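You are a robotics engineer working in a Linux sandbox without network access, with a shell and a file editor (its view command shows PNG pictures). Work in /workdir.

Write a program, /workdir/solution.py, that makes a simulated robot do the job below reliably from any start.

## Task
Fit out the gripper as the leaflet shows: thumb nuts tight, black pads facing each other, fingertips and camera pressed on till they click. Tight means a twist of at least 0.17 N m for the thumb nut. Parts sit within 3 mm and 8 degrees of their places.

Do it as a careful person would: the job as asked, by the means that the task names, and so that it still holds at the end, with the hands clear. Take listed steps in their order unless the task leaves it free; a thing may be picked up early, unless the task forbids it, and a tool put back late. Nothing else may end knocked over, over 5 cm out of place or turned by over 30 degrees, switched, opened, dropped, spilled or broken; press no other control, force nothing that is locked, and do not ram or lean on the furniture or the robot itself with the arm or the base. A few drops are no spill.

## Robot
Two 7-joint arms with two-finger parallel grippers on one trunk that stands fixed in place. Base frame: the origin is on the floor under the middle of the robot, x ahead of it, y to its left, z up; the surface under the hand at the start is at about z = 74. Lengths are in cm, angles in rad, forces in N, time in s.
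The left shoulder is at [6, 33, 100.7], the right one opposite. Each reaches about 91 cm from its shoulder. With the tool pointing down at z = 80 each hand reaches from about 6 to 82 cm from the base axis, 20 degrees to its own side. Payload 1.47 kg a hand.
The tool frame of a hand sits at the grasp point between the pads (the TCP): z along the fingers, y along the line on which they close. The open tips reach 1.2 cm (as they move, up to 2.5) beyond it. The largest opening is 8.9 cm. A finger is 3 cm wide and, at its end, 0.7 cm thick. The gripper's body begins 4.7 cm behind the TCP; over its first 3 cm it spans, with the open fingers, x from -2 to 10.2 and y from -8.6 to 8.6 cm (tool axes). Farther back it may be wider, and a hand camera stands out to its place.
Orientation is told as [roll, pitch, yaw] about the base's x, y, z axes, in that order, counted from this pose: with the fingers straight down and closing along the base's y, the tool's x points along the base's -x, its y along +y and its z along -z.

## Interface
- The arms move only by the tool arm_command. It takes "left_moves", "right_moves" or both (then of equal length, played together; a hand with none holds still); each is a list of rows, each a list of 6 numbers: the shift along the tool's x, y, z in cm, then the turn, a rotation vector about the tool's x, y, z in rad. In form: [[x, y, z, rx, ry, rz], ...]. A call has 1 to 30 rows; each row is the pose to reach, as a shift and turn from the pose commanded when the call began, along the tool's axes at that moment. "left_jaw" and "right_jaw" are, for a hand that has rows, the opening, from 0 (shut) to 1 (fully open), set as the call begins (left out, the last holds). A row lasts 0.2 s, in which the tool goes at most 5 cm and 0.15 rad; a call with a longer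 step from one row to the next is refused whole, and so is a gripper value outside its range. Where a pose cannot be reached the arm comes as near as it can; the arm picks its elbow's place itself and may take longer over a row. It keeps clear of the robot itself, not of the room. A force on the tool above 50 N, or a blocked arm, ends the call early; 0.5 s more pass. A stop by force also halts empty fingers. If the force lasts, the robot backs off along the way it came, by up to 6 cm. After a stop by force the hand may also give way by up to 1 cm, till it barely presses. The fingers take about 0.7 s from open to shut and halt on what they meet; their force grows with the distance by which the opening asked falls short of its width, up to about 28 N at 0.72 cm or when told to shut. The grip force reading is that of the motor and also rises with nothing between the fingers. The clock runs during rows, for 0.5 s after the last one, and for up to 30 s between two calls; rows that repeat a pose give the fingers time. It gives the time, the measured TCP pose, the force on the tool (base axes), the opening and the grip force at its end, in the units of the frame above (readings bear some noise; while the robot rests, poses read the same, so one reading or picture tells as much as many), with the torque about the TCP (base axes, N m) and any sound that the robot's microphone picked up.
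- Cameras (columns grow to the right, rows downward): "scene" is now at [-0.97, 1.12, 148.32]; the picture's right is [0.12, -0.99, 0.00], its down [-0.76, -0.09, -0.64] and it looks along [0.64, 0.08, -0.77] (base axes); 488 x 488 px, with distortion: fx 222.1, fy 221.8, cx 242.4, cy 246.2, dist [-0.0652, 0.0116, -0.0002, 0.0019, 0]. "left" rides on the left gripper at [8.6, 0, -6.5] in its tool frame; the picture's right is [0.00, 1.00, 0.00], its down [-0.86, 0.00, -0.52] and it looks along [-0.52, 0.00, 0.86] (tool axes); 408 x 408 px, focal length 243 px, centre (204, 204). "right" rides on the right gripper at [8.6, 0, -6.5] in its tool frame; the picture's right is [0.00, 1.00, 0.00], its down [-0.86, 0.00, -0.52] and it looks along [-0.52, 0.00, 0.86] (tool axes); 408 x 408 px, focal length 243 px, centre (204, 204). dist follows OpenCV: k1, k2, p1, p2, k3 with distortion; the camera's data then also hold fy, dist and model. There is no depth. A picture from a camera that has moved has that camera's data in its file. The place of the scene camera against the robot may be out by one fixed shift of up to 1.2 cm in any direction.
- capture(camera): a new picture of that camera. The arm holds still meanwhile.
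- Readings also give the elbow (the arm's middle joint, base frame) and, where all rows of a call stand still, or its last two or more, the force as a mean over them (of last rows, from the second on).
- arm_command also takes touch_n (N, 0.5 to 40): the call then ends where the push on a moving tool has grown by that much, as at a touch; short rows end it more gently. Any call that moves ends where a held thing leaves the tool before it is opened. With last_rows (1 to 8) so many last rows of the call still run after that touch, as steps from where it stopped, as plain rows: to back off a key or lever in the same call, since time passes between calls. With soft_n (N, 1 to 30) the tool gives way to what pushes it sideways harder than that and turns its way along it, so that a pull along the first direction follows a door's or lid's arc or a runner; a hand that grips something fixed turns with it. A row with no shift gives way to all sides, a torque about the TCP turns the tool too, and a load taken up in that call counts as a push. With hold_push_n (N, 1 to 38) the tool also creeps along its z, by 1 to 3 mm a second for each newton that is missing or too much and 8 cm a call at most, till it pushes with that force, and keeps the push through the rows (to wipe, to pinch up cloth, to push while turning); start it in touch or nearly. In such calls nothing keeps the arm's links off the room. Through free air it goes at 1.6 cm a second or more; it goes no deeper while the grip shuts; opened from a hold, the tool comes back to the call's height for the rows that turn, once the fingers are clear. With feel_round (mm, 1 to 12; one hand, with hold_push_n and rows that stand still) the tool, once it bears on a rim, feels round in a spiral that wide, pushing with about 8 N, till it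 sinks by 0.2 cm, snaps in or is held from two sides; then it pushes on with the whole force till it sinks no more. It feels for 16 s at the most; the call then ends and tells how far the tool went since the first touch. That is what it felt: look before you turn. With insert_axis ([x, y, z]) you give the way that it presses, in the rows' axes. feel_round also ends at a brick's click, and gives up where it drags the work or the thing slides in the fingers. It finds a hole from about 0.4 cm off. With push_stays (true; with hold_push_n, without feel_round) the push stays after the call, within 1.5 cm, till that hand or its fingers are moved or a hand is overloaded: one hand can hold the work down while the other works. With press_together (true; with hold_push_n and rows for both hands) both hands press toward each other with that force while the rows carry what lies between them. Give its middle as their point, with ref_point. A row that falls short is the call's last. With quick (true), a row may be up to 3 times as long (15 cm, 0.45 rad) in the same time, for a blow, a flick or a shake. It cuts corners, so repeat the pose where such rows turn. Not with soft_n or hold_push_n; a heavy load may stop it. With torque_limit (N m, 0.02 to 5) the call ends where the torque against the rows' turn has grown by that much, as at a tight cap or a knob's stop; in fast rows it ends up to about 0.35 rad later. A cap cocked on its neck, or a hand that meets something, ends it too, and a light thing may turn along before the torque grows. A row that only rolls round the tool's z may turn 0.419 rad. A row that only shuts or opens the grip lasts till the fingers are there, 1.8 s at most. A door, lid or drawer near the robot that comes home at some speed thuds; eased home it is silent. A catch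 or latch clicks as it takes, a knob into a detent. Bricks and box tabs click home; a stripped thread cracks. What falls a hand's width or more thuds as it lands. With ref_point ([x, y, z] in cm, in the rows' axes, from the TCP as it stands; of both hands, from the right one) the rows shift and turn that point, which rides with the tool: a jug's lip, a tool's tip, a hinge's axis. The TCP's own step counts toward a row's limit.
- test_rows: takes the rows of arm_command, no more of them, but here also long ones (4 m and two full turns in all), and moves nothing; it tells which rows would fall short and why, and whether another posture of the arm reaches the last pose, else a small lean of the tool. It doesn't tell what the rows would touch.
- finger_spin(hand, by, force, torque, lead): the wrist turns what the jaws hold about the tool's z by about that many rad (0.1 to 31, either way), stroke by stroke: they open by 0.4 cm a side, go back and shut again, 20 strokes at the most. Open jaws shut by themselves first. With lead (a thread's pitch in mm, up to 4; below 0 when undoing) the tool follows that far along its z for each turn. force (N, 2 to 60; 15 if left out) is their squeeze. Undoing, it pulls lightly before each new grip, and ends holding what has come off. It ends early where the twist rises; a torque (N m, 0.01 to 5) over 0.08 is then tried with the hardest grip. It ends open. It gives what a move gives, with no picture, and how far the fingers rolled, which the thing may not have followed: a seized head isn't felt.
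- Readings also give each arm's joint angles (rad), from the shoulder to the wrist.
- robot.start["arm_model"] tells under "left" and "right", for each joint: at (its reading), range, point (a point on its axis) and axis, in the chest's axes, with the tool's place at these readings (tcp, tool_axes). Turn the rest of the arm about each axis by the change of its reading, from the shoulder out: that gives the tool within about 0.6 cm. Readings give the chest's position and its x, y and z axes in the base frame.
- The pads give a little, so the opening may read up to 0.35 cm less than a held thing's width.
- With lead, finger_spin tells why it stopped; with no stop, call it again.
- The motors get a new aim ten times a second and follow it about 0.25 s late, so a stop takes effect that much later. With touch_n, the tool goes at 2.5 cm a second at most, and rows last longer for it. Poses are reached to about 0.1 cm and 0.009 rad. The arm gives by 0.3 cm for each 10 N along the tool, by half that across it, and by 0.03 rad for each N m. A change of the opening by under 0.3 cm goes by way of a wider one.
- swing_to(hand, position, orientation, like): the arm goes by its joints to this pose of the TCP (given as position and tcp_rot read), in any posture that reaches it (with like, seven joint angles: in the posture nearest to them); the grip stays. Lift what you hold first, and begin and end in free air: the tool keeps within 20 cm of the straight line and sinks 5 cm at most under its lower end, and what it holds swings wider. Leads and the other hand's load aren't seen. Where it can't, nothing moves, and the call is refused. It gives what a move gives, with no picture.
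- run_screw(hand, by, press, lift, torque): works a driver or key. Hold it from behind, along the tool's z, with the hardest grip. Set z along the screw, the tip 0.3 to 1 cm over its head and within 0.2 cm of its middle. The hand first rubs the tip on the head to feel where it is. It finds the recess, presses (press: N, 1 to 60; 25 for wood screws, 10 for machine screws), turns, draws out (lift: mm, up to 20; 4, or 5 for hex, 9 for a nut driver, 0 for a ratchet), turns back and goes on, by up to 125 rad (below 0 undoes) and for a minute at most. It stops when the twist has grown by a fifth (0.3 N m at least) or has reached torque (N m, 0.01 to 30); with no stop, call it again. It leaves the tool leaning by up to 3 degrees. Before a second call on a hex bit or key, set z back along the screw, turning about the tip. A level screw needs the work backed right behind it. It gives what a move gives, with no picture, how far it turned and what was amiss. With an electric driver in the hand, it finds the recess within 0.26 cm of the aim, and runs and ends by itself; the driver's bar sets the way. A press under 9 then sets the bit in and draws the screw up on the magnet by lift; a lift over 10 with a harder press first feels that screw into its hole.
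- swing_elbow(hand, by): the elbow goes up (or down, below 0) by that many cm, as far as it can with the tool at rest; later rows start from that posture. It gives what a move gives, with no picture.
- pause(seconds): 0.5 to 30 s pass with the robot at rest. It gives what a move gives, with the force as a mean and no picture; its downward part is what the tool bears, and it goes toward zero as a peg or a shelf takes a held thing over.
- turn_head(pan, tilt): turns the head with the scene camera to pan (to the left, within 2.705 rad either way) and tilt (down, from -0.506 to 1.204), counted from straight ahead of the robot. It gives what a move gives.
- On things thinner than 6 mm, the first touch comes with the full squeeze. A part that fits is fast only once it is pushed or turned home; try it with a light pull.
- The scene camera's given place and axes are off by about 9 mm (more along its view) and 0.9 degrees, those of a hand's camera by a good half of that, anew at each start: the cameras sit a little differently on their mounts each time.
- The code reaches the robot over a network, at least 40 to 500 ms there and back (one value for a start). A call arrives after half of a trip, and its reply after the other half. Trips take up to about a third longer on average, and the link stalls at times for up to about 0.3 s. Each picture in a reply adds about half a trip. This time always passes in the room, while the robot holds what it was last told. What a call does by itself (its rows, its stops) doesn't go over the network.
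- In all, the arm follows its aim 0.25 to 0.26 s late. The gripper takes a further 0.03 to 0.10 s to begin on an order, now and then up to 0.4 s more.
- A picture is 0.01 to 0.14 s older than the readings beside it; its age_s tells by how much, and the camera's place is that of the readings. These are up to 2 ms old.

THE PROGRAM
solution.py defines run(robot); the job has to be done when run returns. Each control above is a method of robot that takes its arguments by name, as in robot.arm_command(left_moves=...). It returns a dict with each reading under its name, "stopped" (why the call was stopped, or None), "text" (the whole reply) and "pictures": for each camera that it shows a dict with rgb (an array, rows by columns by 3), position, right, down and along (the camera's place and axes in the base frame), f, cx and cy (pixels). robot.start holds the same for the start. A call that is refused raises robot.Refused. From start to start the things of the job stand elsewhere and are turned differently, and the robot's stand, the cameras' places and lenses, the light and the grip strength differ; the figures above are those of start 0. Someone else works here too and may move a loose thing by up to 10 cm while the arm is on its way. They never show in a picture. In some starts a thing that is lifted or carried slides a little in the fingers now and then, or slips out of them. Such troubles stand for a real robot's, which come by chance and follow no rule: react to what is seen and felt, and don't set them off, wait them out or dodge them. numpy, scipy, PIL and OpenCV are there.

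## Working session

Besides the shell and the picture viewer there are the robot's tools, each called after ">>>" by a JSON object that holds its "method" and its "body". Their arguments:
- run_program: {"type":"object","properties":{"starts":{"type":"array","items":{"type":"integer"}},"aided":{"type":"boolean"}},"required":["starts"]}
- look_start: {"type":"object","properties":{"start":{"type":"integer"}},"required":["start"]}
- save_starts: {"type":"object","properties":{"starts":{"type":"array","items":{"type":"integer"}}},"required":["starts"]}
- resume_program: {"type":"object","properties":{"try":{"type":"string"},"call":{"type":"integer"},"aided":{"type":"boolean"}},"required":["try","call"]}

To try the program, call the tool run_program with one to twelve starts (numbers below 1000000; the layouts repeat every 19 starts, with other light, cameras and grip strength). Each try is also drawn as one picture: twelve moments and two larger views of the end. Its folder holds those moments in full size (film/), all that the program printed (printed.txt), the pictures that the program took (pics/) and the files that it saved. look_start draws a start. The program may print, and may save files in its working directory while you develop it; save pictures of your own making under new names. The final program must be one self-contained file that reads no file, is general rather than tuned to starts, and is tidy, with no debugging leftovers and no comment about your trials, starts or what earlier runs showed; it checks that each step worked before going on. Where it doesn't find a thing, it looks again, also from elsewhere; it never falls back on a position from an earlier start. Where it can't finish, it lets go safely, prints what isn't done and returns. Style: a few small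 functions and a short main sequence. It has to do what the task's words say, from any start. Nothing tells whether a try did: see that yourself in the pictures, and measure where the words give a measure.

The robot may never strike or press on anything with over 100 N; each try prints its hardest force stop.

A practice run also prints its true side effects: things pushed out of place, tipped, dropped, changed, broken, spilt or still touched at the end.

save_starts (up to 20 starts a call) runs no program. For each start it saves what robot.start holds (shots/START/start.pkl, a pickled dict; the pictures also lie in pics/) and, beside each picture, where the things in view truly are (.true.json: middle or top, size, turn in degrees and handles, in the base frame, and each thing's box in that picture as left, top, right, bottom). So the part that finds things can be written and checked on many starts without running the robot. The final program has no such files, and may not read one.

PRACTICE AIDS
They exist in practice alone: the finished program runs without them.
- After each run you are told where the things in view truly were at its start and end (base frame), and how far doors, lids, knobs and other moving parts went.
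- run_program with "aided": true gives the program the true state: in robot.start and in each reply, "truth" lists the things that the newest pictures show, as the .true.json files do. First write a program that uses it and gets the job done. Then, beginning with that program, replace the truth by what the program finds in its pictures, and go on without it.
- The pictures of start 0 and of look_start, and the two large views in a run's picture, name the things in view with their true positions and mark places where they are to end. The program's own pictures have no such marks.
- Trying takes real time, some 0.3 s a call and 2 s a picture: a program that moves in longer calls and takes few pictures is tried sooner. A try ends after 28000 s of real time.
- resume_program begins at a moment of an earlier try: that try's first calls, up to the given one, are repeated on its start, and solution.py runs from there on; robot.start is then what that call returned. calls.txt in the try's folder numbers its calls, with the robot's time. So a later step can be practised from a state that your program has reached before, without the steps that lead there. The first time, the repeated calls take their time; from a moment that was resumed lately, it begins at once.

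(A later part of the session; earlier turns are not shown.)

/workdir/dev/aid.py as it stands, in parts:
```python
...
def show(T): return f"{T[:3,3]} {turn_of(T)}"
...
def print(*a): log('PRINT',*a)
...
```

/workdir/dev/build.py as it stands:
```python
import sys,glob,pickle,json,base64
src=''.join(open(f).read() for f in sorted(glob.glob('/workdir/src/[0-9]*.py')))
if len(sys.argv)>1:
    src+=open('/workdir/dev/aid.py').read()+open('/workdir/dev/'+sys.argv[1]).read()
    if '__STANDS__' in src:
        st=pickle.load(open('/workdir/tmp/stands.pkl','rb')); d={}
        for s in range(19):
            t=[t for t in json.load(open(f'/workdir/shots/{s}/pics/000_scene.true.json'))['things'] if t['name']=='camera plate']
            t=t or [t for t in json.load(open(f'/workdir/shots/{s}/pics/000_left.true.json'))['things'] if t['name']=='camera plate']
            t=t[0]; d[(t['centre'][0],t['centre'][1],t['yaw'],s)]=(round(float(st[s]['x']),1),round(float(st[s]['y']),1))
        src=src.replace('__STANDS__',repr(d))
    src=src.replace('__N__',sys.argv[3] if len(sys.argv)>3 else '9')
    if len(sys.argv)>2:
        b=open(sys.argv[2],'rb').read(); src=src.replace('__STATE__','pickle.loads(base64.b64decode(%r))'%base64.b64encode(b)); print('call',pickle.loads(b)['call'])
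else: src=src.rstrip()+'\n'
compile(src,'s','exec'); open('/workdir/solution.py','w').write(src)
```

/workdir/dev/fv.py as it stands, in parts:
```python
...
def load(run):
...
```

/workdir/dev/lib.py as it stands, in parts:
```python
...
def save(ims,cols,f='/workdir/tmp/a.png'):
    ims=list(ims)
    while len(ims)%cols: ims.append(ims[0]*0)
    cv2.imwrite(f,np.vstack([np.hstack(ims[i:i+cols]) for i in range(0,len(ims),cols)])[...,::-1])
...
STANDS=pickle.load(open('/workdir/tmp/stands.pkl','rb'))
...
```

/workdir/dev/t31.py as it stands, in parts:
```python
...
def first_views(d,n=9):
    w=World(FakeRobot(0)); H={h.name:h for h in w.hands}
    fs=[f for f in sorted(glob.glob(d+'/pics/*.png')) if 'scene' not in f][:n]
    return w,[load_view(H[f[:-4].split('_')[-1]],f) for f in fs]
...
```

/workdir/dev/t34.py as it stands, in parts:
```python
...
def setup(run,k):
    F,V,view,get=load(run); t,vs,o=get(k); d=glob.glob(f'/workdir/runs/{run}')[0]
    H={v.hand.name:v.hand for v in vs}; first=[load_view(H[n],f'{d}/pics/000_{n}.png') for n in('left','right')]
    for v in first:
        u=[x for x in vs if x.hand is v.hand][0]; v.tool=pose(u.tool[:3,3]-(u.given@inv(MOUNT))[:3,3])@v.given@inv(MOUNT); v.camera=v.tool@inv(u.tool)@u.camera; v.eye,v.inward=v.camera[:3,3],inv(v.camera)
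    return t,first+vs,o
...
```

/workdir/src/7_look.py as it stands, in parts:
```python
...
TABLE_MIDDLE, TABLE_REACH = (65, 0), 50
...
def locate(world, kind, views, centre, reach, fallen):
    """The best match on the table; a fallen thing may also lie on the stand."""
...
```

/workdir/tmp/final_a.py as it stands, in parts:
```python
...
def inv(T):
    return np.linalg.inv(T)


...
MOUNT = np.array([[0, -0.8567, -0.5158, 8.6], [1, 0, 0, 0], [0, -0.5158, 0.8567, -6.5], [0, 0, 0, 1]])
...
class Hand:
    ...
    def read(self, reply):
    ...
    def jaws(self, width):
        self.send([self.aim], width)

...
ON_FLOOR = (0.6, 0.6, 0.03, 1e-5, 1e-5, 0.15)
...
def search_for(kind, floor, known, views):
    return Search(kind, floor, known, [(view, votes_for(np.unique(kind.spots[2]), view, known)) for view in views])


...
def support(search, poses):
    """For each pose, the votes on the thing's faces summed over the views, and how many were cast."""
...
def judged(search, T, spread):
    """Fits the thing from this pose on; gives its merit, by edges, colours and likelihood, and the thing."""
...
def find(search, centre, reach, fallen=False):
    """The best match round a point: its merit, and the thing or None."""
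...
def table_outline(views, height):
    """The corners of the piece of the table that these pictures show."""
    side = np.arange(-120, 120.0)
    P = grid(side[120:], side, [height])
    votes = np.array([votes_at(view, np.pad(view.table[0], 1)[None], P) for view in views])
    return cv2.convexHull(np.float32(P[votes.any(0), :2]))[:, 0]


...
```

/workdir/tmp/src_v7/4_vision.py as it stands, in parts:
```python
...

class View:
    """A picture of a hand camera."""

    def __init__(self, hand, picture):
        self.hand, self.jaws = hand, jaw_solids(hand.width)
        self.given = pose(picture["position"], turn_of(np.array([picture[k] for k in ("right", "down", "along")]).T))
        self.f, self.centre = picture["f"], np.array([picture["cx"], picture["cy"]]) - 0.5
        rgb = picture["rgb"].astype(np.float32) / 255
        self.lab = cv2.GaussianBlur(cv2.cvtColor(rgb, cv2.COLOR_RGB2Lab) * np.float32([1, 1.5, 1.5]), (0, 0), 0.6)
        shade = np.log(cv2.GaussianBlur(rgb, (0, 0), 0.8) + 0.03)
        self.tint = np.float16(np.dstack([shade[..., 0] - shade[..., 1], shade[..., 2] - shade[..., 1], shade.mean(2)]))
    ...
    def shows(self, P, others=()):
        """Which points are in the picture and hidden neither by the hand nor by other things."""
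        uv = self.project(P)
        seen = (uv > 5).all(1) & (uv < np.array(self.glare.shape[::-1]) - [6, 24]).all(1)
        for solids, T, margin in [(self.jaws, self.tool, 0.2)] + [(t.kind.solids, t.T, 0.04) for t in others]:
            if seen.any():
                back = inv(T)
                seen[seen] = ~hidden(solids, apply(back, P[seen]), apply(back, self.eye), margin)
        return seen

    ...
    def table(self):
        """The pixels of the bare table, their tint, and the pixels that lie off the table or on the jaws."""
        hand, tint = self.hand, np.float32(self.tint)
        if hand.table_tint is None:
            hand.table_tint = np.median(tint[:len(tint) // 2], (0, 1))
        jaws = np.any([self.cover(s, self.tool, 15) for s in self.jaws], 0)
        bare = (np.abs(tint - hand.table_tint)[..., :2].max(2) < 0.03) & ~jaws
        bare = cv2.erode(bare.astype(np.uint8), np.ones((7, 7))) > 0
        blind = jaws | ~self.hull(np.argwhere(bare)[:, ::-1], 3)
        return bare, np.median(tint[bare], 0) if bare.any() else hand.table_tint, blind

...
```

View /workdir/tmp/a.png

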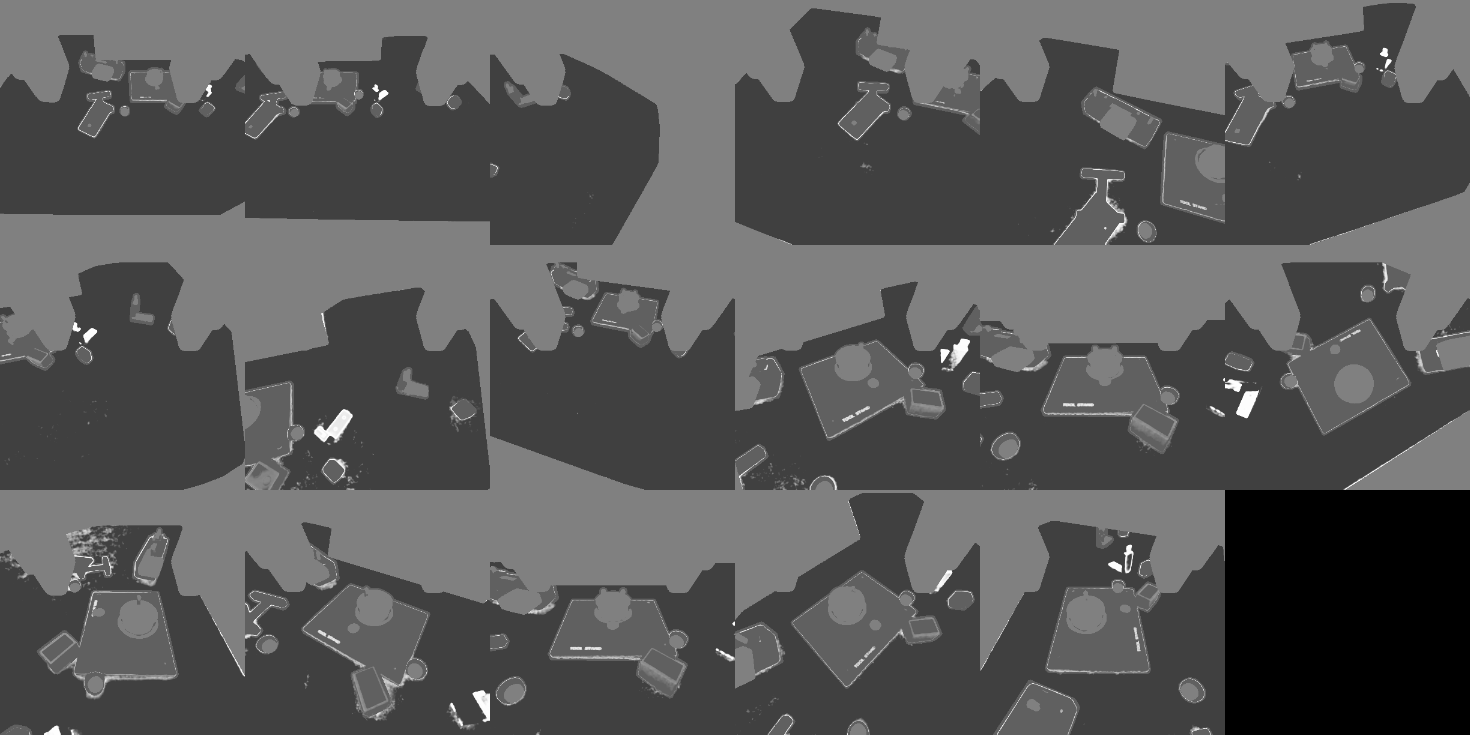

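```bash
cd /workdir/dev; cat > t35.py <<'EOF'
from t34 import *
t,views,o=setup('038_start236',13); table=o[0].T[2,3]
search=search_for(t.kind,table,o,views)
print(judged(search,t.T,ON_FLOOR)[0],support(search,t.T[None]).T, [h.table_tint for h in {v.hand for v in views}])
print([ (os.path.basename(v.file),round(float(support(search._replace(evidence=[e]),t.T[None])[0,0]),2)) for e in search.evidence for v in [e[0]]])
print(find(search,TABLE_MIDDLE,50)[0])
V=pickle.load(open('../runs/038_start236/views.pkl','rb')); print([(v['call'],round(v['width'],1)) for v in V][:16])
print([k for k in json.load(open('../runs/038_start236/pics/000_left.json'))])
EOF
python3 t35.py; ls ../runs/038_start236/pics | grep png | head -20 | tr '\n' ' '
```

```text
0.3038252429152858 [[0. 0.]] [array([-0.079, -0.143, -0.534], dtype=float32), array([-0.08 , -0.127, -0.584], dtype=float32)]
[('000_left.png', 0.0), ('000_right.png', 0.0), ('008_right.png', 0.0), ('015_left.png', 0.0), ('019_left.png', 0.0), ('023_left.png', 0.0), ('028_right.png', 0.0), ('040_right.png', 0.0), ('043_right.png', 0.0), ('054_right.png', 0.0), ('057_right.png', 0.0), ('064_right.png', 0.0), ('067_right.png', 0.0), ('084_left.png', 0.0), ('088_left.png', 0.0), ('097_left.png', 0.0), ('100_left.png', 0.0)]
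1.2648150724634213
[(7, 8.9), (13, 8.9), (16, 8.9), (19, 8.9), (23, 8.9), (33, 8.9), (36, 8.9), (45, 8.9), (48, 8.9), (53, 8.9), (56, 8.9), (70, 8.9), (73, 8.9), (80, 8.9), (83, 8.9), (90, 8.9)]
['position', 'right', 'down', 'along', 'f', 'cx', 'cy', 'age_s']
000_left.png 000_right.png 000_scene.png 008_right.png 015_left.png 019_left.png 023_left.png 028_right.png 040_right.png 043_right.png 054_right.png 057_right.png 064_right.png 067_right.png 084_left.png 088_left.png 097_left.png 100_left.png 109_right.png 112_right.png 
```

```bash
cd /workdir/dev; cat > t35.py <<'EOF'
from t34 import *
t,views,o=setup('038_start236',13); table=o[0].T[2,3]; ims=[]
for v in views:
    keep=v.camera,v.eye,v.inward
    if v.index in(4,5,7) if hasattr(v,'index') else 0: print(show(inv(MOUNT)@inv(v.tool)@v.camera))
    v.locate(); b=v.table; v.camera,v.eye,v.inward=keep; 
    im=(np.float32(v.rgb)*255).astype(np.uint8); im[b[0]]=(im[b[0]]*[.5,1,.5]).astype(np.uint8); im[b[2]]=(im[b[2]]*[1,.5,.5]+[0,0,0]).astype(np.uint8); ims.append(cv2.resize(np.ascontiguousarray(im[::-1,::-1]),None,fx=.6,fy=.6))
search=search_for(t.kind,table,o,views)
print(judged(search,t.T,ON_FLOOR)[0],support(search,t.T[None]).T, [h.table_tint for h in {v.hand for v in views}])
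print(find(search,TABLE_MIDDLE,50)[0]); save(ims[:12],6)
EOF
python3 t35.py
```

```text
[-0.148  0.384 -0.383] [-0.006  0.014 -0.006]
[-0.148  0.384 -0.383] [-0.006  0.014 -0.006]
[-0.148  0.384 -0.383] [-0.006  0.014 -0.006]
0.7782834038117468 [[1.175 1.175]] [array([-0.079, -0.143, -0.534], dtype=float32), array([-0.08 , -0.127, -0.584], dtype=float32)]
0.7764705971115373
```

View /workdir/tmp/a.png

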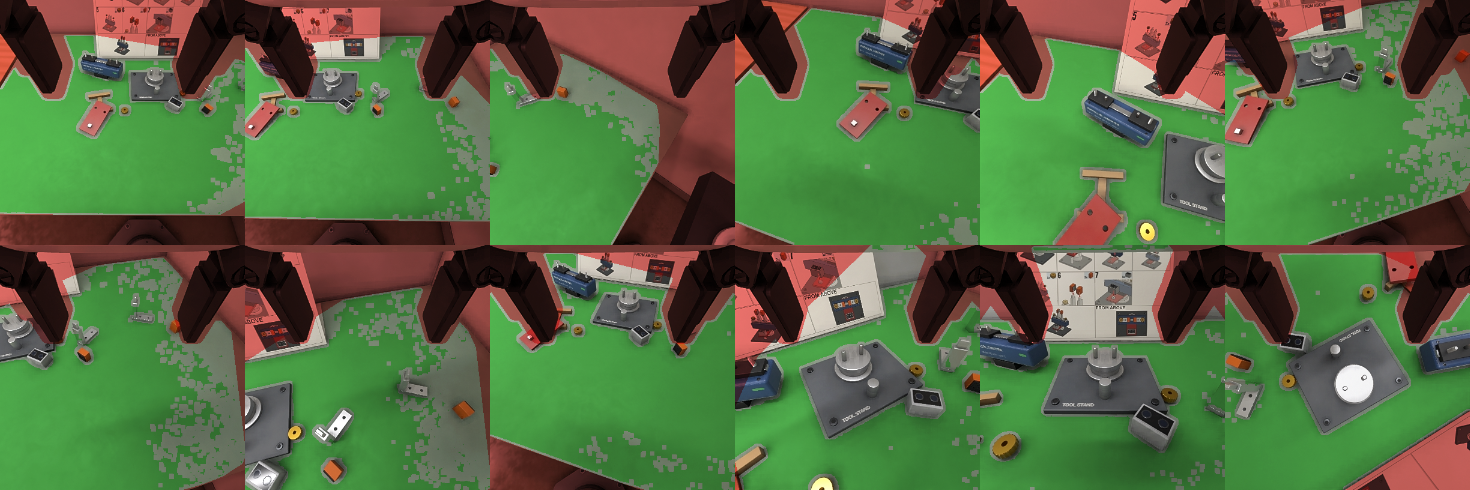

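```bash
cd /workdir; python3 - <<'EOF'
p='src/4_vision.py'; s=open(p).read()
s=s.replace('''class View:
    """A picture of a hand camera."""
''','''PALM_ROWS = 24  # the last rows of a picture may show the hand's own body


class View:
    """A picture of a hand camera."""
''')
s=s.replace("- [6, 24]).all(1)","- [6, PALM_ROWS]).all(1)")
s=s.replace('''self.jaws], 0)
        bare = (''','''self.jaws], 0)
        jaws[-PALM_ROWS:] = True
        bare = (''')
open(p,'w').write(s)
EOF
sed -n 1,12p src/4_vision.py; cd dev; python3 t35.py; cat > t36.py <<'EOF'
# over all recorded first pictures: does any bare-table pixel fall off the table?
from t31 import *
for d in sys.argv[1:]:
    w,views=first_views(d,17); s=int(d.split('start')[1]); st=STANDS[s%19]
    o=table_outline(views,74.); bad=[]
    for i,v in enumerate(views):
        uv=np.argwhere(~v.table[2])[::37,::-1]; r=np.c_[(uv-v.centre)/v.f,np.ones(len(uv))]@v.camera[:3,:3].T
        P=v.eye+r*((74-v.eye[2])/np.minimum(r[:,2],-1e-3))[:,None]; off=(P[:,0]>st['x']+42)|(np.abs(P[:,1]-st['y'])>68)
        if off.mean()>.004: bad.append((i,round(float(off.mean()),3)))
    print(d[-11:],o.min(0)-[st['x'],st['y']],o.max(0)-[st['x'],st['y']],bad,flush=True)
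EOF
python3 t36.py ../runs/038_* ../runs/037_start{96,98,99,100} ../runs/034_* ../runs/026_*
```

```text
# ---------------------------------------------------------------- seeing

PALM_ROWS = 24  # the last rows of a picture may show the hand's own body


class View:
    """A picture of a hand camera."""

    def __init__(self, hand, picture):
        self.hand, self.jaws = hand, jaw_solids(hand.width)
        self.given = pose(picture["position"], turn_of(np.array([picture[k] for k in ("right", "down", "along")]).T))
        self.f, self.centre = picture["f"], np.array([picture["cx"], picture["cy"]]) - 0.5
[-0.148  0.384 -0.383] [-0.006  0.014 -0.006]
[-0.148  0.384 -0.383] [-0.006  0.014 -0.006]
[-0.148  0.384 -0.383] [-0.006  0.014 -0.006]
0.287247172561451 [[0. 0.]] [array([-0.079, -0.143, -0.534], dtype=float32), array([-0.08 , -0.127, -0.584], dtype=float32)]
1.2627874780581152
38_start203 [-45.179 -59.992] [33.821 59.008] []
38_start205 [-43.564 -58.598] [33.436 58.402] []
38_start208 [-42.933 -58.83 ] [36.067 59.17 ] []
38_start211 [-44.941 -58.043] [33.059 58.957] []
38_start217 [-45.257 -58.478] [32.743 57.522] []
38_start223 [-44.344 -60.463] [35.656 59.537] []
38_start230 [-44.941 -60.043] [36.059 59.957] []
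38_start236 [-45.257 -58.478] [33.743 59.522] []
38_start242 [-44.344 -58.463] [34.656 58.537] []
038_start97 [-44.941 -59.043] [33.059 57.957] []
037_start96 [-45.329 -60.836] [34.671 60.164] []
037_start98 [-45.908 -60.793] [35.092 60.207] []
037_start99 [-43.609 -58.911] [34.391 59.089] []
37_start100 [-43.252 -59.476] [35.748 58.524] []
034_start90 [-45.344 -61.463] [36.656 61.537] []
034_start91 [-51.564 -58.598] [34.436 58.402] []
034_start92 [-44.202 -59.213] [35.798 58.787] []
034_start93 [-43.23  -58.724] [32.77  58.276] []
034_start94 [-42.933 -58.83 ] [34.067 58.17 ] []
034_start95 [-45.837 -59.505] [32.163 58.495] []
026_start80 [-43.609 -58.911] [33.391 59.089] []
026_start81 [-44.252 -58.476] [34.748 57.524] []
026_start82 [-44.541 -59.825] [33.459 59.175] []
026_start83 [-43.495 -59.224] [34.505 59.776] []
026_start84 [-44.257 -59.478] [32.743 58.522] []
026_start85 [-44.596 -59.056] [33.404 57.944] []
```

```bash
cd /workdir; grep -E "find (leaf|stand)" runs/038_start242/log.txt runs/038_start211/log.txt | cut -c1-170; for r in 037_start96 037_start98 037_start99 037_start100; do cat runs/$r/printed.txt | head -5; tail -3 runs/$r/calls.txt; done
```

```text
runs/038_start242/log.txt:  35   39   find leaflet 9 fl 74.0 1.06 #0 [101.7   4.5  83.3] rest 0 z[0.5  0.   0.87] x[ 0.87  0.   -0.5 ]
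runs/038_start242/log.txt:  35   39   find stand 9 fl 74.0 1.25 #1 [69.4  6.7 77.1] rest 0 z[0. 0. 1.] x[ 1. -0. -0.]
runs/038_start242/log.txt:  78  104   find stand 17 fl 74.0 1.03 #2 [69.8  6.6 77. ] rest 0 z[0. 0. 1.] x[ 1.  0. -0.]
runs/038_start242/log.txt:  78  104   find leaflet 17 fl 74.0 0.84 #3 [101.7   4.3  83.5] rest 0 z[0.5  0.   0.87] x[ 0.87  0.   -0.5 ]
runs/038_start242/log.txt:  89  142   find leaflet 20 fl 74.0 0.76 #4 [101.8   4.2  83.3] rest 0 z[ 0.5  -0.    0.87] x[ 0.87 -0.01 -0.5 ]
runs/038_start242/log.txt:  89  142   find leaflet 20 fl 74.0 1.27 #5 [101.4   4.1  83.7] rest 0 z[ 0.5  -0.    0.87] x[ 0.87 -0.01 -0.5 ]
runs/038_start211/log.txt:  36   46   find leaflet 9 fl 74.0 0.90 #0 [97.2 -0.7 83.3] rest 0 z[ 0.5  -0.06  0.87] x[ 0.86 -0.11 -0.5 ]
runs/038_start211/log.txt:  36   46   find stand 9 fl 74.0 0.87 #1 [69.7  7.3 77. ] rest 0 z[ 0. -0.  1.] x[ 1. -0. -0.]
runs/038_start211/log.txt:  75  124   find stand 17 fl 74.0 0.76 #2 [69.7  7.5 77. ] rest 0 z[-0.  0.  1.] x[ 1.   -0.01  0.  ]
runs/038_start211/log.txt:  75  124   find leaflet 17 fl 74.2 1.04 #3 [97.5 -0.1 83.6] rest 0 z[ 0.5  -0.07  0.87] x[ 0.86 -0.11 -0.5 ]
runs/038_start211/log.txt:  85  163   find leaflet 20 fl 74.2 1.07 #4 [97.5 -0.2 83.6] rest 0 z[ 0.5  -0.07  0.87] x[ 0.86 -0.11 -0.5 ]
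735 1471.9 s arm_command
736 1473.4 s swing_to
737 1475.9 s arm_command
Trying again: the camera plate did not come between the fingers
807 1544.0 s arm_command
808 1545.3 s swing_to
809 1546.9 s arm_command
668 1167.5 s arm_command
669 1168.7 s swing_to
670 1169.5 s arm_command
Trying again: the fingertip sits badly in the fingers
705 1384.1 s capture
706 1385.5 s swing_to
707 1388.1 s arm_command
```

```bash
cd /workdir; python3 dev/build.py; cp solution.py tmp/final_b.py; rm -rf tmp/src_v8; cp -r src tmp/src_v8; awk 'length>120' solution.py; diff tmp/final_a.py solution.py | wc -l
```

```text
27
```

>>> {"method": "run_program", "body": {"starts": [116,101,102,103,104]}}

```text
start 116: the program ran to its end; ended at 1456 s after 773 calls; force stops 0; side effects: none; picture: runs/039_start116/film.png
truly, at the start (base frame, cm): camera plate middle [72.0, -6.5, 75.5], turned 176.0 degrees; gripper body middle [75.1, 34.7, 78.1], turned 96.0 degrees; gripper finger middle [57.4, 3.2, 77.6], turned 178.0 degrees; gripper finger middle [60.9, -20.0, 77.6], turned 108.0 degrees; thumb nut middle [57.3, 12.5, 74.7], turned -123.0 degrees; fingertip middle [51.4, -2.9, 75.4], turned -170.0 degrees; thumb nut middle [76.2, -15.7, 74.7], turned 12.0 degrees; fingertip middle [76.4, -29.5, 75.4], turned -118.0 degrees; wrist camera middle [44.6, -7.0, 75.4], turned -96.0 degrees; plate rest middle [63.8, 23.5, 74.7], turned -90.0 degrees
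truly, at the end (base frame, cm): camera plate middle [68.8, 6.4, 78.8], turned -89.0 degrees; gripper body middle [71.8, 6.5, 82.8], turned 89.0 degrees; gripper finger middle [71.8, 10.8, 89.0], turned 89.0 degrees; gripper finger middle [71.7, 2.0, 89.0], turned -92.0 degrees; thumb nut middle [71.9, 12.8, 86.9], turned -148.0 degrees; fingertip middle [71.8, 8.2, 92.6], turned 89.0 degrees; thumb nut middle [71.7, 0.2, 86.9], turned 42.0 degrees; fingertip middle [71.7, 4.7, 92.6], turned -91.0 degrees; wrist camera middle [65.2, 6.4, 80.1], turned 91.0 degrees; plate rest middle [63.8, 23.5, 74.7], turned -90.0 degrees
Trying again: there is no room to grip the fingertip this way

start 101: the program ran to its end; ended at 1380 s after 833 calls; force stops 0; side effects: none; picture: runs/039_start101/film.png
truly, at the start (base frame, cm): camera plate middle [47.0, 24.1, 75.7], turned 15.0 degrees; gripper body middle [72.7, 23.1, 78.1], turned -113.0 degrees; gripper finger middle [49.4, 3.9, 77.6], turned -83.0 degrees; gripper finger middle [53.9, -11.3, 77.6], turned 23.0 degrees; thumb nut middle [76.2, -2.5, 74.7], turned -179.0 degrees; fingertip middle [74.4, -29.0, 75.4], turned -39.0 degrees; thumb nut middle [66.6, -15.8, 74.7], turned -67.0 degrees; fingertip middle [65.5, -8.1, 75.4], turned -170.0 degrees; wrist camera middle [39.4, -1.7, 75.4], turned 47.0 degrees; plate rest middle [49.3, 15.5, 74.7], turned -106.0 degrees
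truly, at the end (base frame, cm): camera plate middle [63.8, 6.5, 78.8], turned -89.0 degrees; gripper body middle [66.8, 6.5, 82.8], turned 89.0 degrees; gripper finger middle [66.7, 2.0, 89.0], turned -92.0 degrees; gripper finger middle [66.9, 10.8, 89.0], turned 89.0 degrees; thumb nut middle [66.9, 12.8, 86.9], turned -36.0 degrees; fingertip middle [66.8, 4.6, 92.6], turned -91.0 degrees; thumb nut middle [66.7, 0.2, 86.9], turned -14.0 degrees; fingertip middle [66.8, 8.2, 92.6], turned 90.0 degrees; wrist camera middle [60.2, 6.4, 80.1], turned -89.0 degrees; plate rest middle [49.3, 15.5, 74.7], turned -106.0 degrees
Trying again: the thumb nut has slid in the fingers
Trying again: the fingertip sits badly in the fingers

start 102: the program ran to its end; ended at 1554 s after 871 calls; force stops 0; side effects: none; picture: runs/039_start102/film.png
truly, at the start (base frame, cm): camera plate middle [50.3, 20.2, 75.9], turned 178.0 degrees; gripper body middle [69.4, 25.4, 78.1], turned -87.0 degrees; gripper finger middle [59.6, -7.1, 77.6], turned 109.0 degrees; gripper finger middle [65.9, -1.5, 77.6], turned -116.0 degrees; thumb nut middle [42.6, -9.7, 74.7], turned -99.0 degrees; fingertip middle [75.3, 14.9, 75.4], turned -7.0 degrees; thumb nut middle [69.0, -31.8, 74.7], turned -3.0 degrees; fingertip middle [46.6, 9.5, 75.4], turned -177.0 degrees; wrist camera middle [70.1, -16.5, 75.4], turned 73.0 degrees; plate rest middle [50.2, 26.7, 74.7], turned -56.0 degrees
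truly, at the end (base frame, cm): camera plate middle [63.8, 11.6, 78.8], turned -91.0 degrees; gripper body middle [66.8, 11.5, 82.8], turned -90.0 degrees; gripper finger middle [66.8, 15.9, 89.0], turned 90.0 degrees; gripper finger middle [66.8, 7.1, 89.0], turned -92.0 degrees; thumb nut middle [66.8, 17.8, 86.9], turned -115.0 degrees; fingertip middle [66.9, 9.7, 92.6], turned -91.0 degrees; thumb nut middle [66.8, 5.2, 86.9], turned 73.0 degrees; fingertip middle [66.8, 13.3, 92.6], turned 90.0 degrees; wrist camera middle [60.2, 11.6, 80.1], turned 89.0 degrees; plate rest middle [50.2, 26.7, 74.7], turned -56.0 degrees
Trying again: the fingertip has slid in the fingers
Trying again: the left hand was stopped on its way
Trying again: the gripper finger slipped out of the fingers
Trying again: the fingertip does not go on

start 103: the program ran to its end; ended at 1059 s after 626 calls; force stops 0; side effects: none; picture: runs/039_start103/film.png
truly, at the start (base frame, cm): camera plate middle [54.0, 22.6, 75.8], turned -115.0 degrees; gripper body middle [76.6, 22.0, 78.1], turned 71.0 degrees; gripper finger middle [64.7, -16.8, 77.6], turned -49.0 degrees; gripper finger middle [68.3, -34.3, 77.6], turned -118.0 degrees; thumb nut middle [65.5, -8.7, 74.7], turned 41.0 degrees; fingertip middle [61.3, -42.0, 75.4], turned 106.0 degrees; thumb nut middle [57.4, 13.1, 74.7], turned -115.0 degrees; fingertip middle [57.8, -15.2, 75.4], turned -52.0 degrees; wrist camera middle [59.7, -4.4, 75.4], turned 51.0 degrees; plate rest middle [60.7, 21.7, 74.7], turned -78.0 degrees
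truly, at the end (base frame, cm): camera plate middle [68.8, 1.5, 78.8], turned -89.0 degrees; gripper body middle [71.8, 1.5, 82.8], turned -91.0 degrees; gripper finger middle [71.9, 5.9, 89.0], turned 88.0 degrees; gripper finger middle [71.7, -3.0, 89.0], turned -91.0 degrees; thumb nut middle [71.7, -4.8, 86.9], turned 25.0 degrees; fingertip middle [71.8, 3.2, 92.6], turned 89.0 degrees; thumb nut middle [71.9, 7.8, 86.9], turned -155.0 degrees; fingertip middle [71.7, -0.4, 92.6], turned -89.0 degrees; wrist camera middle [65.2, 1.5, 80.1], turned 90.0 degrees; plate rest middle [60.8, 21.7, 74.7], turned -79.0 degrees

start 104: the program ran to its end; ended at 1221 s after 705 calls; force stops 0; side effects: none; picture: runs/039_start104/film.png
truly, at the start (base frame, cm): camera plate middle [63.9, 22.2, 76.2], turned 148.0 degrees; gripper body middle [74.5, 18.3, 78.1], turned 96.0 degrees; gripper finger middle [60.0, -27.3, 77.6], turned -82.0 degrees; gripper finger middle [69.0, -10.7, 77.6], turned -34.0 degrees; thumb nut middle [54.9, 7.6, 74.7], turned 94.0 degrees; fingertip middle [51.0, -9.4, 75.4], turned -110.0 degrees; thumb nut middle [77.3, -17.9, 74.7], turned -28.0 degrees; fingertip middle [73.9, 4.4, 75.4], turned 122.0 degrees; wrist camera middle [46.1, -2.3, 75.4], turned 90.0 degrees; plate rest middle [62.0, 23.0, 74.7], turned -91.0 degrees
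truly, at the end (base frame, cm): camera plate middle [63.8, 1.6, 78.8], turned -91.0 degrees; gripper body middle [66.8, 1.5, 82.8], turned 89.0 degrees; gripper finger middle [66.9, 5.9, 89.0], turned 88.0 degrees; gripper finger middle [66.7, -2.9, 89.0], turned -93.0 degrees; thumb nut middle [66.9, 7.8, 86.9], turned -1.0 degrees; fingertip middle [66.8, -0.2, 92.6], turned -92.0 degrees; thumb nut middle [66.7, -4.8, 86.9], turned 31.0 degrees; fingertip middle [66.8, 3.3, 92.6], turned 90.0 degrees; wrist camera middle [60.2, 1.7, 80.1], turned -90.0 degrees; plate rest middle [62.0, 23.0, 74.7], turned -91.0 degrees
Trying again: the thumb nut did not come between the fingers
```

```bash
cd /workdir; cat > dev/last.py <<'EOF'
import cv2,glob,sys,os,numpy as np
ims=[]
for d in sys.argv[2:]:
    fs=sorted((f for f in glob.glob(d+'/pics/*.png') if 'scene' not in f),key=lambda f:int(os.path.basename(f).split('_')[0]))
    for k in map(int,sys.argv[1].split(',')):
        im=np.ascontiguousarray(cv2.imread(fs[k])[::-1,::-1]); im=cv2.resize(im,None,fx=.75,fy=.75,interpolation=cv2.INTER_AREA)
        cv2.putText(im,d[-8:]+' '+os.path.basename(fs[k])[:-4],(5,im.shape[0]-8),0,0.5,(0,255,255),1); ims.append(im)
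n=len(sys.argv[1].split(',')); cols=[np.vstack(ims[i:i+n]) for i in range(0,len(ims),n)]
cv2.imwrite('/workdir/tmp/a.png',np.hstack(cols))
EOF
python3 dev/last.py -3,-1 runs/039_*; ls runs/039_start102/film | head -20; grep -v "arm_command$\|capture$\|swing_to$" runs/039_start102/calls.txt | head
```

```text
00_0s.png
01_34s.png
02_74s.png
03_135s.png
04_248s.png
05_346s.png
06_545s.png
07_747s.png
08_971s.png
09_1136s.png
10_1339s.png
11_1554s.png
```

View /workdir/tmp/a.png

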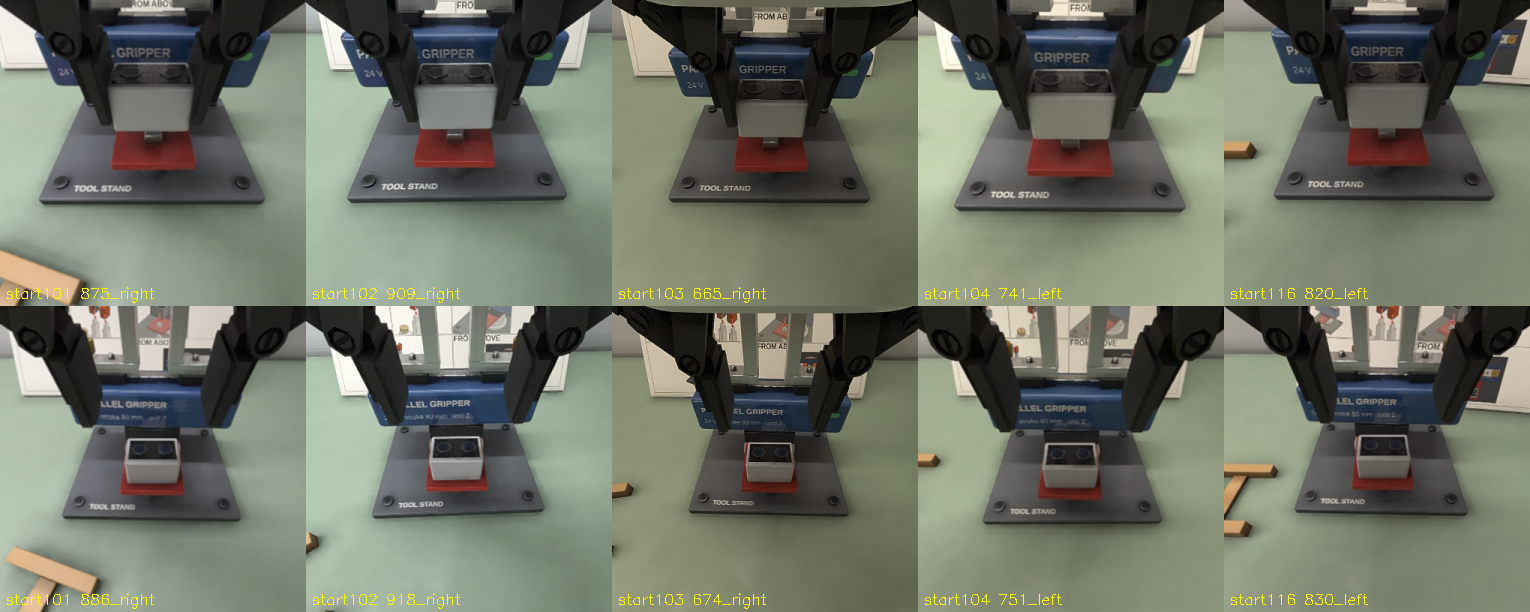

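View /workdir/runs/039_start102/film.png

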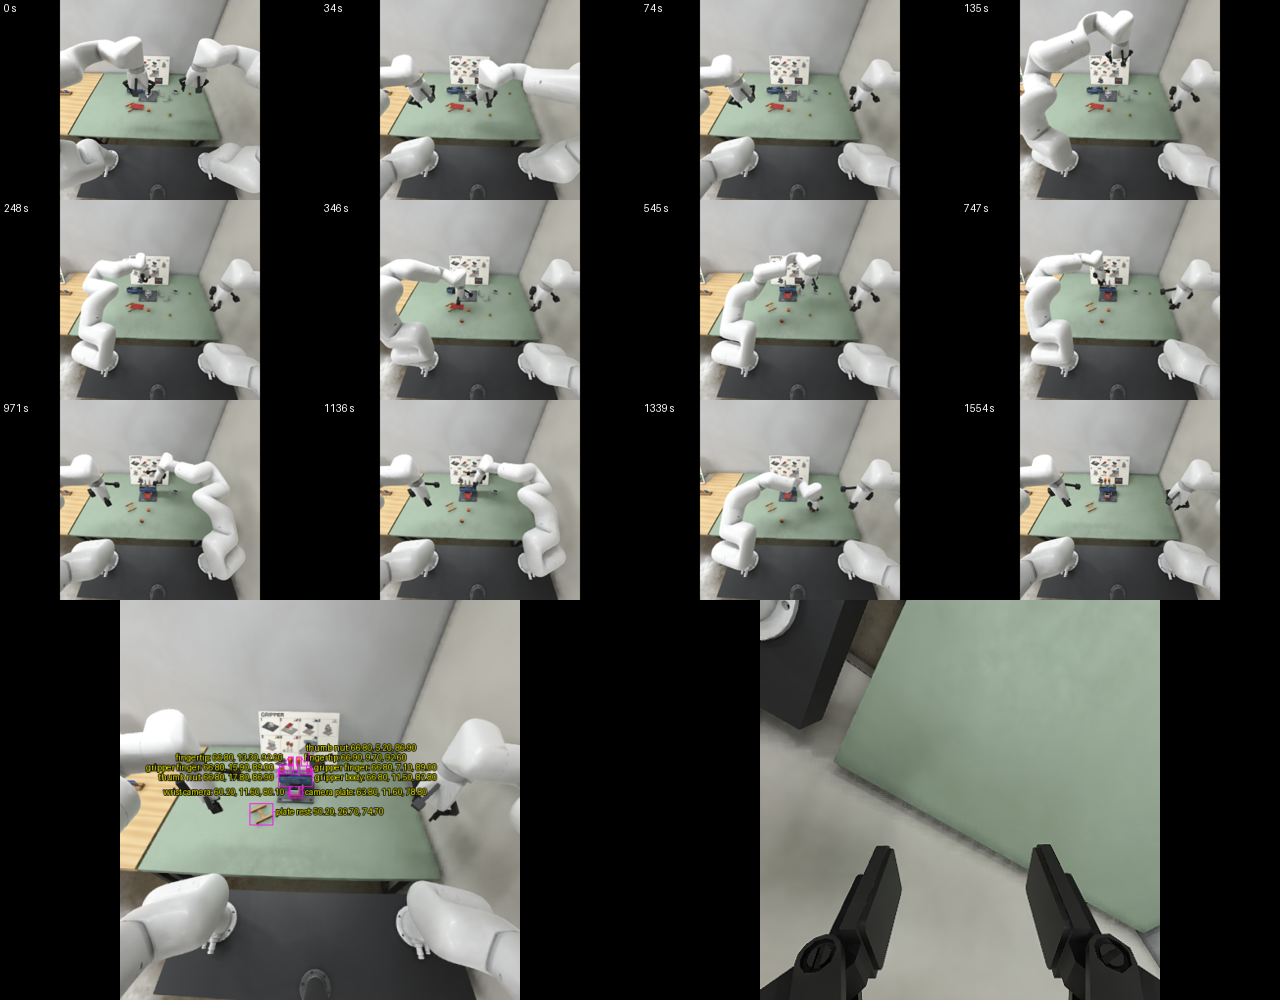

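>>> {"method": "run_program", "body": {"starts": [105,106,107,108,109]}}

```text
start 105: the program ran to its end; ended at 1934 s after 894 calls; force stops 0; side effects: none; picture: runs/040_start105/film.png
truly, at the start (base frame, cm): camera plate middle [49.9, 18.8, 76.0], turned -70.0 degrees; gripper body middle [69.1, 23.1, 78.1], turned -93.0 degrees; gripper finger middle [56.4, -24.0, 77.6], turned -102.0 degrees; gripper finger middle [64.8, -18.6, 77.6], turned 60.0 degrees; thumb nut middle [52.8, 0.2, 74.7], turned -7.0 degrees; fingertip middle [49.6, -15.1, 75.4], turned -163.0 degrees; thumb nut middle [59.5, -42.2, 74.7], turned -71.0 degrees; fingertip middle [71.9, -21.7, 75.4], turned -132.0 degrees; wrist camera middle [57.8, -14.8, 75.4], turned 166.0 degrees; plate rest middle [55.4, 18.3, 74.7], turned -91.0 degrees
truly, at the end (base frame, cm): camera plate middle [63.8, 1.5, 78.8], turned -90.0 degrees; gripper body middle [66.8, 1.5, 82.8], turned 89.0 degrees; gripper finger middle [66.7, -2.9, 89.0], turned -91.0 degrees; gripper finger middle [66.9, 5.9, 89.0], turned 89.0 degrees; thumb nut middle [66.9, 7.8, 86.9], turned -47.0 degrees; fingertip middle [66.7, -0.3, 92.6], turned -87.0 degrees; thumb nut middle [66.7, -4.8, 86.9], turned 25.0 degrees; fingertip middle [66.8, 3.3, 92.6], turned 89.0 degrees; wrist camera middle [60.2, 1.5, 80.1], turned -91.0 degrees; plate rest middle [55.4, 18.4, 74.7], turned -91.0 degrees
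Trying again: the left hand was stopped on its way
Trying again: the gripper body slipped out of the fingers
Trying again: the thumb nut slipped out of the fingers
Trying again: the right hand was stopped on its way
Trying again: the fingertip slipped out of the fingers
Trying again: the right hand was stopped on its way
Trying again: the fingertip slipped out of the fingers
Trying again: the wrist camera sits badly in the fingers

start 106: the program ran to its end; ended at 1218 s after 667 calls; force stops 0; side effects: none; picture: runs/040_start106/film.png
truly, at the start (base frame, cm): camera plate middle [55.0, 21.6, 75.9], turned 60.0 degrees; gripper body middle [70.3, 27.5, 78.1], turned -75.0 degrees; gripper finger middle [65.6, -22.8, 77.6], turned 22.0 degrees; gripper finger middle [39.9, -6.5, 77.6], turned -108.0 degrees; thumb nut middle [50.0, -10.4, 74.7], turned 122.0 degrees; fingertip middle [74.2, -24.2, 75.4], turned 116.0 degrees; thumb nut middle [50.3, -1.8, 74.7], turned 73.0 degrees; fingertip middle [73.8, 14.5, 75.4], turned -47.0 degrees; wrist camera middle [54.2, 10.9, 75.4], turned -80.0 degrees; plate rest middle [58.8, 28.5, 74.7], turned -90.0 degrees
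truly, at the end (base frame, cm): camera plate middle [63.8, 11.5, 78.8], turned -90.0 degrees; gripper body middle [66.8, 11.5, 82.8], turned -91.0 degrees; gripper finger middle [66.8, 7.1, 89.0], turned -90.0 degrees; gripper finger middle [66.8, 16.0, 89.0], turned 90.0 degrees; thumb nut middle [66.9, 17.8, 86.9], turned 95.0 degrees; fingertip middle [66.8, 9.7, 92.6], turned -90.0 degrees; thumb nut middle [66.8, 5.2, 86.9], turned 48.0 degrees; fingertip middle [66.8, 13.3, 92.6], turned 90.0 degrees; wrist camera middle [60.2, 11.4, 80.1], turned -90.0 degrees; plate rest middle [58.8, 28.5, 74.7], turned -90.0 degrees

start 107: the program ran to its end; ended at 1417 s after 763 calls; force stops 0; side effects: none; picture: runs/040_start107/film.png
truly, at the start (base frame, cm): camera plate middle [64.0, 23.7, 76.2], turned -89.0 degrees; gripper body middle [74.9, 34.9, 78.1], turned -90.0 degrees; gripper finger middle [72.4, -6.8, 77.6], turned 139.0 degrees; gripper finger middle [66.0, -15.8, 77.6], turned 75.0 degrees; thumb nut middle [86.1, -26.6, 74.7], turned -50.0 degrees; fingertip middle [47.0, 10.3, 75.4], turned -143.0 degrees; thumb nut middle [61.3, -33.0, 74.7], turned -5.0 degrees; fingertip middle [53.8, 9.1, 75.4], turned -72.0 degrees; wrist camera middle [58.4, -13.1, 75.4], turned -96.0 degrees; plate rest middle [60.7, 27.5, 74.7], turned -105.0 degrees
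truly, at the end (base frame, cm): camera plate middle [63.8, 6.5, 78.8], turned -90.0 degrees; gripper body middle [66.8, 6.5, 82.8], turned 89.0 degrees; gripper finger middle [66.9, 10.9, 89.0], turned 87.0 degrees; gripper finger middle [66.8, 2.1, 89.0], turned -91.0 degrees; thumb nut middle [66.7, 0.2, 86.9], turned 17.0 degrees; fingertip middle [66.8, 8.3, 92.6], turned 87.0 degrees; thumb nut middle [66.9, 12.8, 86.9], turned 7.0 degrees; fingertip middle [66.8, 4.7, 92.6], turned -91.0 degrees; wrist camera middle [60.2, 6.5, 80.1], turned 90.0 degrees; plate rest middle [60.7, 27.5, 74.7], turned -105.0 degrees
Trying again: the fingertip sits badly in the fingers

start 108: the program ran to its end; ended at 1206 s after 721 calls; force stops 0; side effects: none; picture: runs/040_start108/film.png
truly, at the start (base frame, cm): camera plate middle [48.7, 24.2, 74.8], turned 164.0 degrees; gripper body middle [62.4, 41.8, 78.1], turned -155.0 degrees; gripper finger middle [59.7, -2.3, 77.6], turned -163.0 degrees; gripper finger middle [45.9, -4.5, 77.6], turned 87.0 degrees; thumb nut middle [43.4, 12.3, 74.7], turned 180.0 degrees; fingertip middle [74.5, -22.6, 75.4], turned 37.0 degrees; thumb nut middle [58.7, -17.5, 74.7], turned 97.0 degrees; fingertip middle [54.7, 2.9, 75.4], turned 99.0 degrees; wrist camera middle [68.8, -11.7, 75.4], turned -37.0 degrees; plate rest middle [60.7, 27.8, 74.7], turned -130.0 degrees
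truly, at the end (base frame, cm): camera plate middle [63.8, 11.5, 78.8], turned -89.0 degrees; gripper body middle [66.8, 11.5, 82.8], turned 89.0 degrees; gripper finger middle [66.7, 7.0, 89.0], turned -91.0 degrees; gripper finger middle [66.8, 15.9, 89.0], turned 90.0 degrees; thumb nut middle [66.9, 17.8, 86.9], turned 138.0 degrees; fingertip middle [66.8, 9.7, 92.6], turned -92.0 degrees; thumb nut middle [66.7, 5.2, 86.9], turned 68.0 degrees; fingertip middle [66.8, 13.2, 92.6], turned 90.0 degrees; wrist camera middle [60.2, 11.4, 80.1], turned -89.0 degrees; plate rest middle [60.7, 27.8, 74.7], turned -130.0 degrees

start 109: the program ran to its end; ended at 1562 s after 895 calls; force stops 0; side effects: none; picture: runs/040_start109/film.png
truly, at the start (base frame, cm): camera plate middle [68.0, 26.7, 76.1], turned -104.0 degrees; gripper body middle [80.7, 24.7, 78.1], turned -100.0 degrees; gripper finger middle [70.3, -22.0, 77.6], turned 152.0 degrees; gripper finger middle [69.2, -11.2, 77.6], turned -102.0 degrees; thumb nut middle [50.7, 13.4, 74.7], turned 80.0 degrees; fingertip middle [61.1, -5.6, 75.4], turned 121.0 degrees; thumb nut middle [53.1, 5.6, 74.7], turned -113.0 degrees; fingertip middle [78.8, -3.6, 75.4], turned 23.0 degrees; wrist camera middle [45.7, -20.1, 75.4], turned 12.0 degrees; plate rest middle [64.5, 29.7, 74.7], turned -119.0 degrees
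truly, at the end (base frame, cm): camera plate middle [68.8, 6.5, 78.8], turned -91.0 degrees; gripper body middle [71.8, 6.5, 82.8], turned -91.0 degrees; gripper finger middle [71.8, 10.9, 89.0], turned 89.0 degrees; gripper finger middle [71.7, 2.1, 89.0], turned -91.0 degrees; thumb nut middle [71.9, 12.8, 86.9], turned 50.0 degrees; fingertip middle [71.8, 8.3, 92.6], turned 89.0 degrees; thumb nut middle [71.7, 0.2, 86.9], turned -100.0 degrees; fingertip middle [71.7, 4.7, 92.6], turned -92.0 degrees; wrist camera middle [65.2, 6.6, 80.1], turned 89.0 degrees; plate rest middle [64.5, 29.7, 74.7], turned -119.0 degrees
Trying again: the gripper body is not where it was
```

```bash
cd /workdir; cmp solution.py tmp/final_b.py && cmp solution.py runs/040_start109/solution.py && cmp solution.py runs/039_start101/solution.py && echo same; grep -c Stopped runs/039_*/printed.txt runs/040_*/printed.txt; cat > dev/tips.py <<'EOF'
# for each try: the last hand picture that shows both fitted tips, cropped round them
import cv2,glob,sys,os,json,numpy as np
STAND={116:(71.8,6.5),101:(66.8,6.5),102:(66.8,11.5),103:(71.8,1.5),104:(66.8,1.5),105:(66.8,1.5),106:(66.8,11.5),107:(66.8,6.5),108:(66.8,11.5),109:(71.8,6.5)}
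ims=[]
for d in sys.argv[1:]:
    s=int(d.split('start')[1]); P=np.array([*STAND[s],91.5])
    fs=sorted((f for f in glob.glob(d+'/pics/*.png') if 'scene' not in f),key=lambda f:int(os.path.basename(f).split('_')[0]))
    for f in fs[::-1]:
        j=json.load(open(f[:-4]+'.json')); q=np.array([j[k] for k in('right','down','along')])@(P-j['position']); uv=q[:2]/q[2]*j['f']+204
        if 3<q[2]<22 and 130<uv[0]<280 and 40<uv[1]<330: break
    im=cv2.getRectSubPix(cv2.imread(f),(200,200),tuple(map(float,uv))); im=cv2.resize(np.ascontiguousarray(im[::-1,::-1]),None,fx=1.5,fy=1.5,interpolation=cv2.INTER_CUBIC)
    cv2.putText(im,f'{s} '+os.path.basename(f)[:-4],(5,292),0,0.5,(0,255,255),1); ims.append(im)
cv2.imwrite('/workdir/tmp/a.png',np.vstack([np.hstack(ims[:5]),np.hstack(ims[5:])]))
EOF
python3 dev/tips.py runs/039_* runs/040_*
```

```text
same
runs/039_start101/printed.txt:0
runs/039_start102/printed.txt:0
runs/039_start103/printed.txt:0
runs/039_start104/printed.txt:0
runs/039_start116/printed.txt:0
runs/040_start105/printed.txt:0
runs/040_start106/printed.txt:0
runs/040_start107/printed.txt:0
runs/040_start108/printed.txt:0
runs/040_start109/printed.txt:0
```

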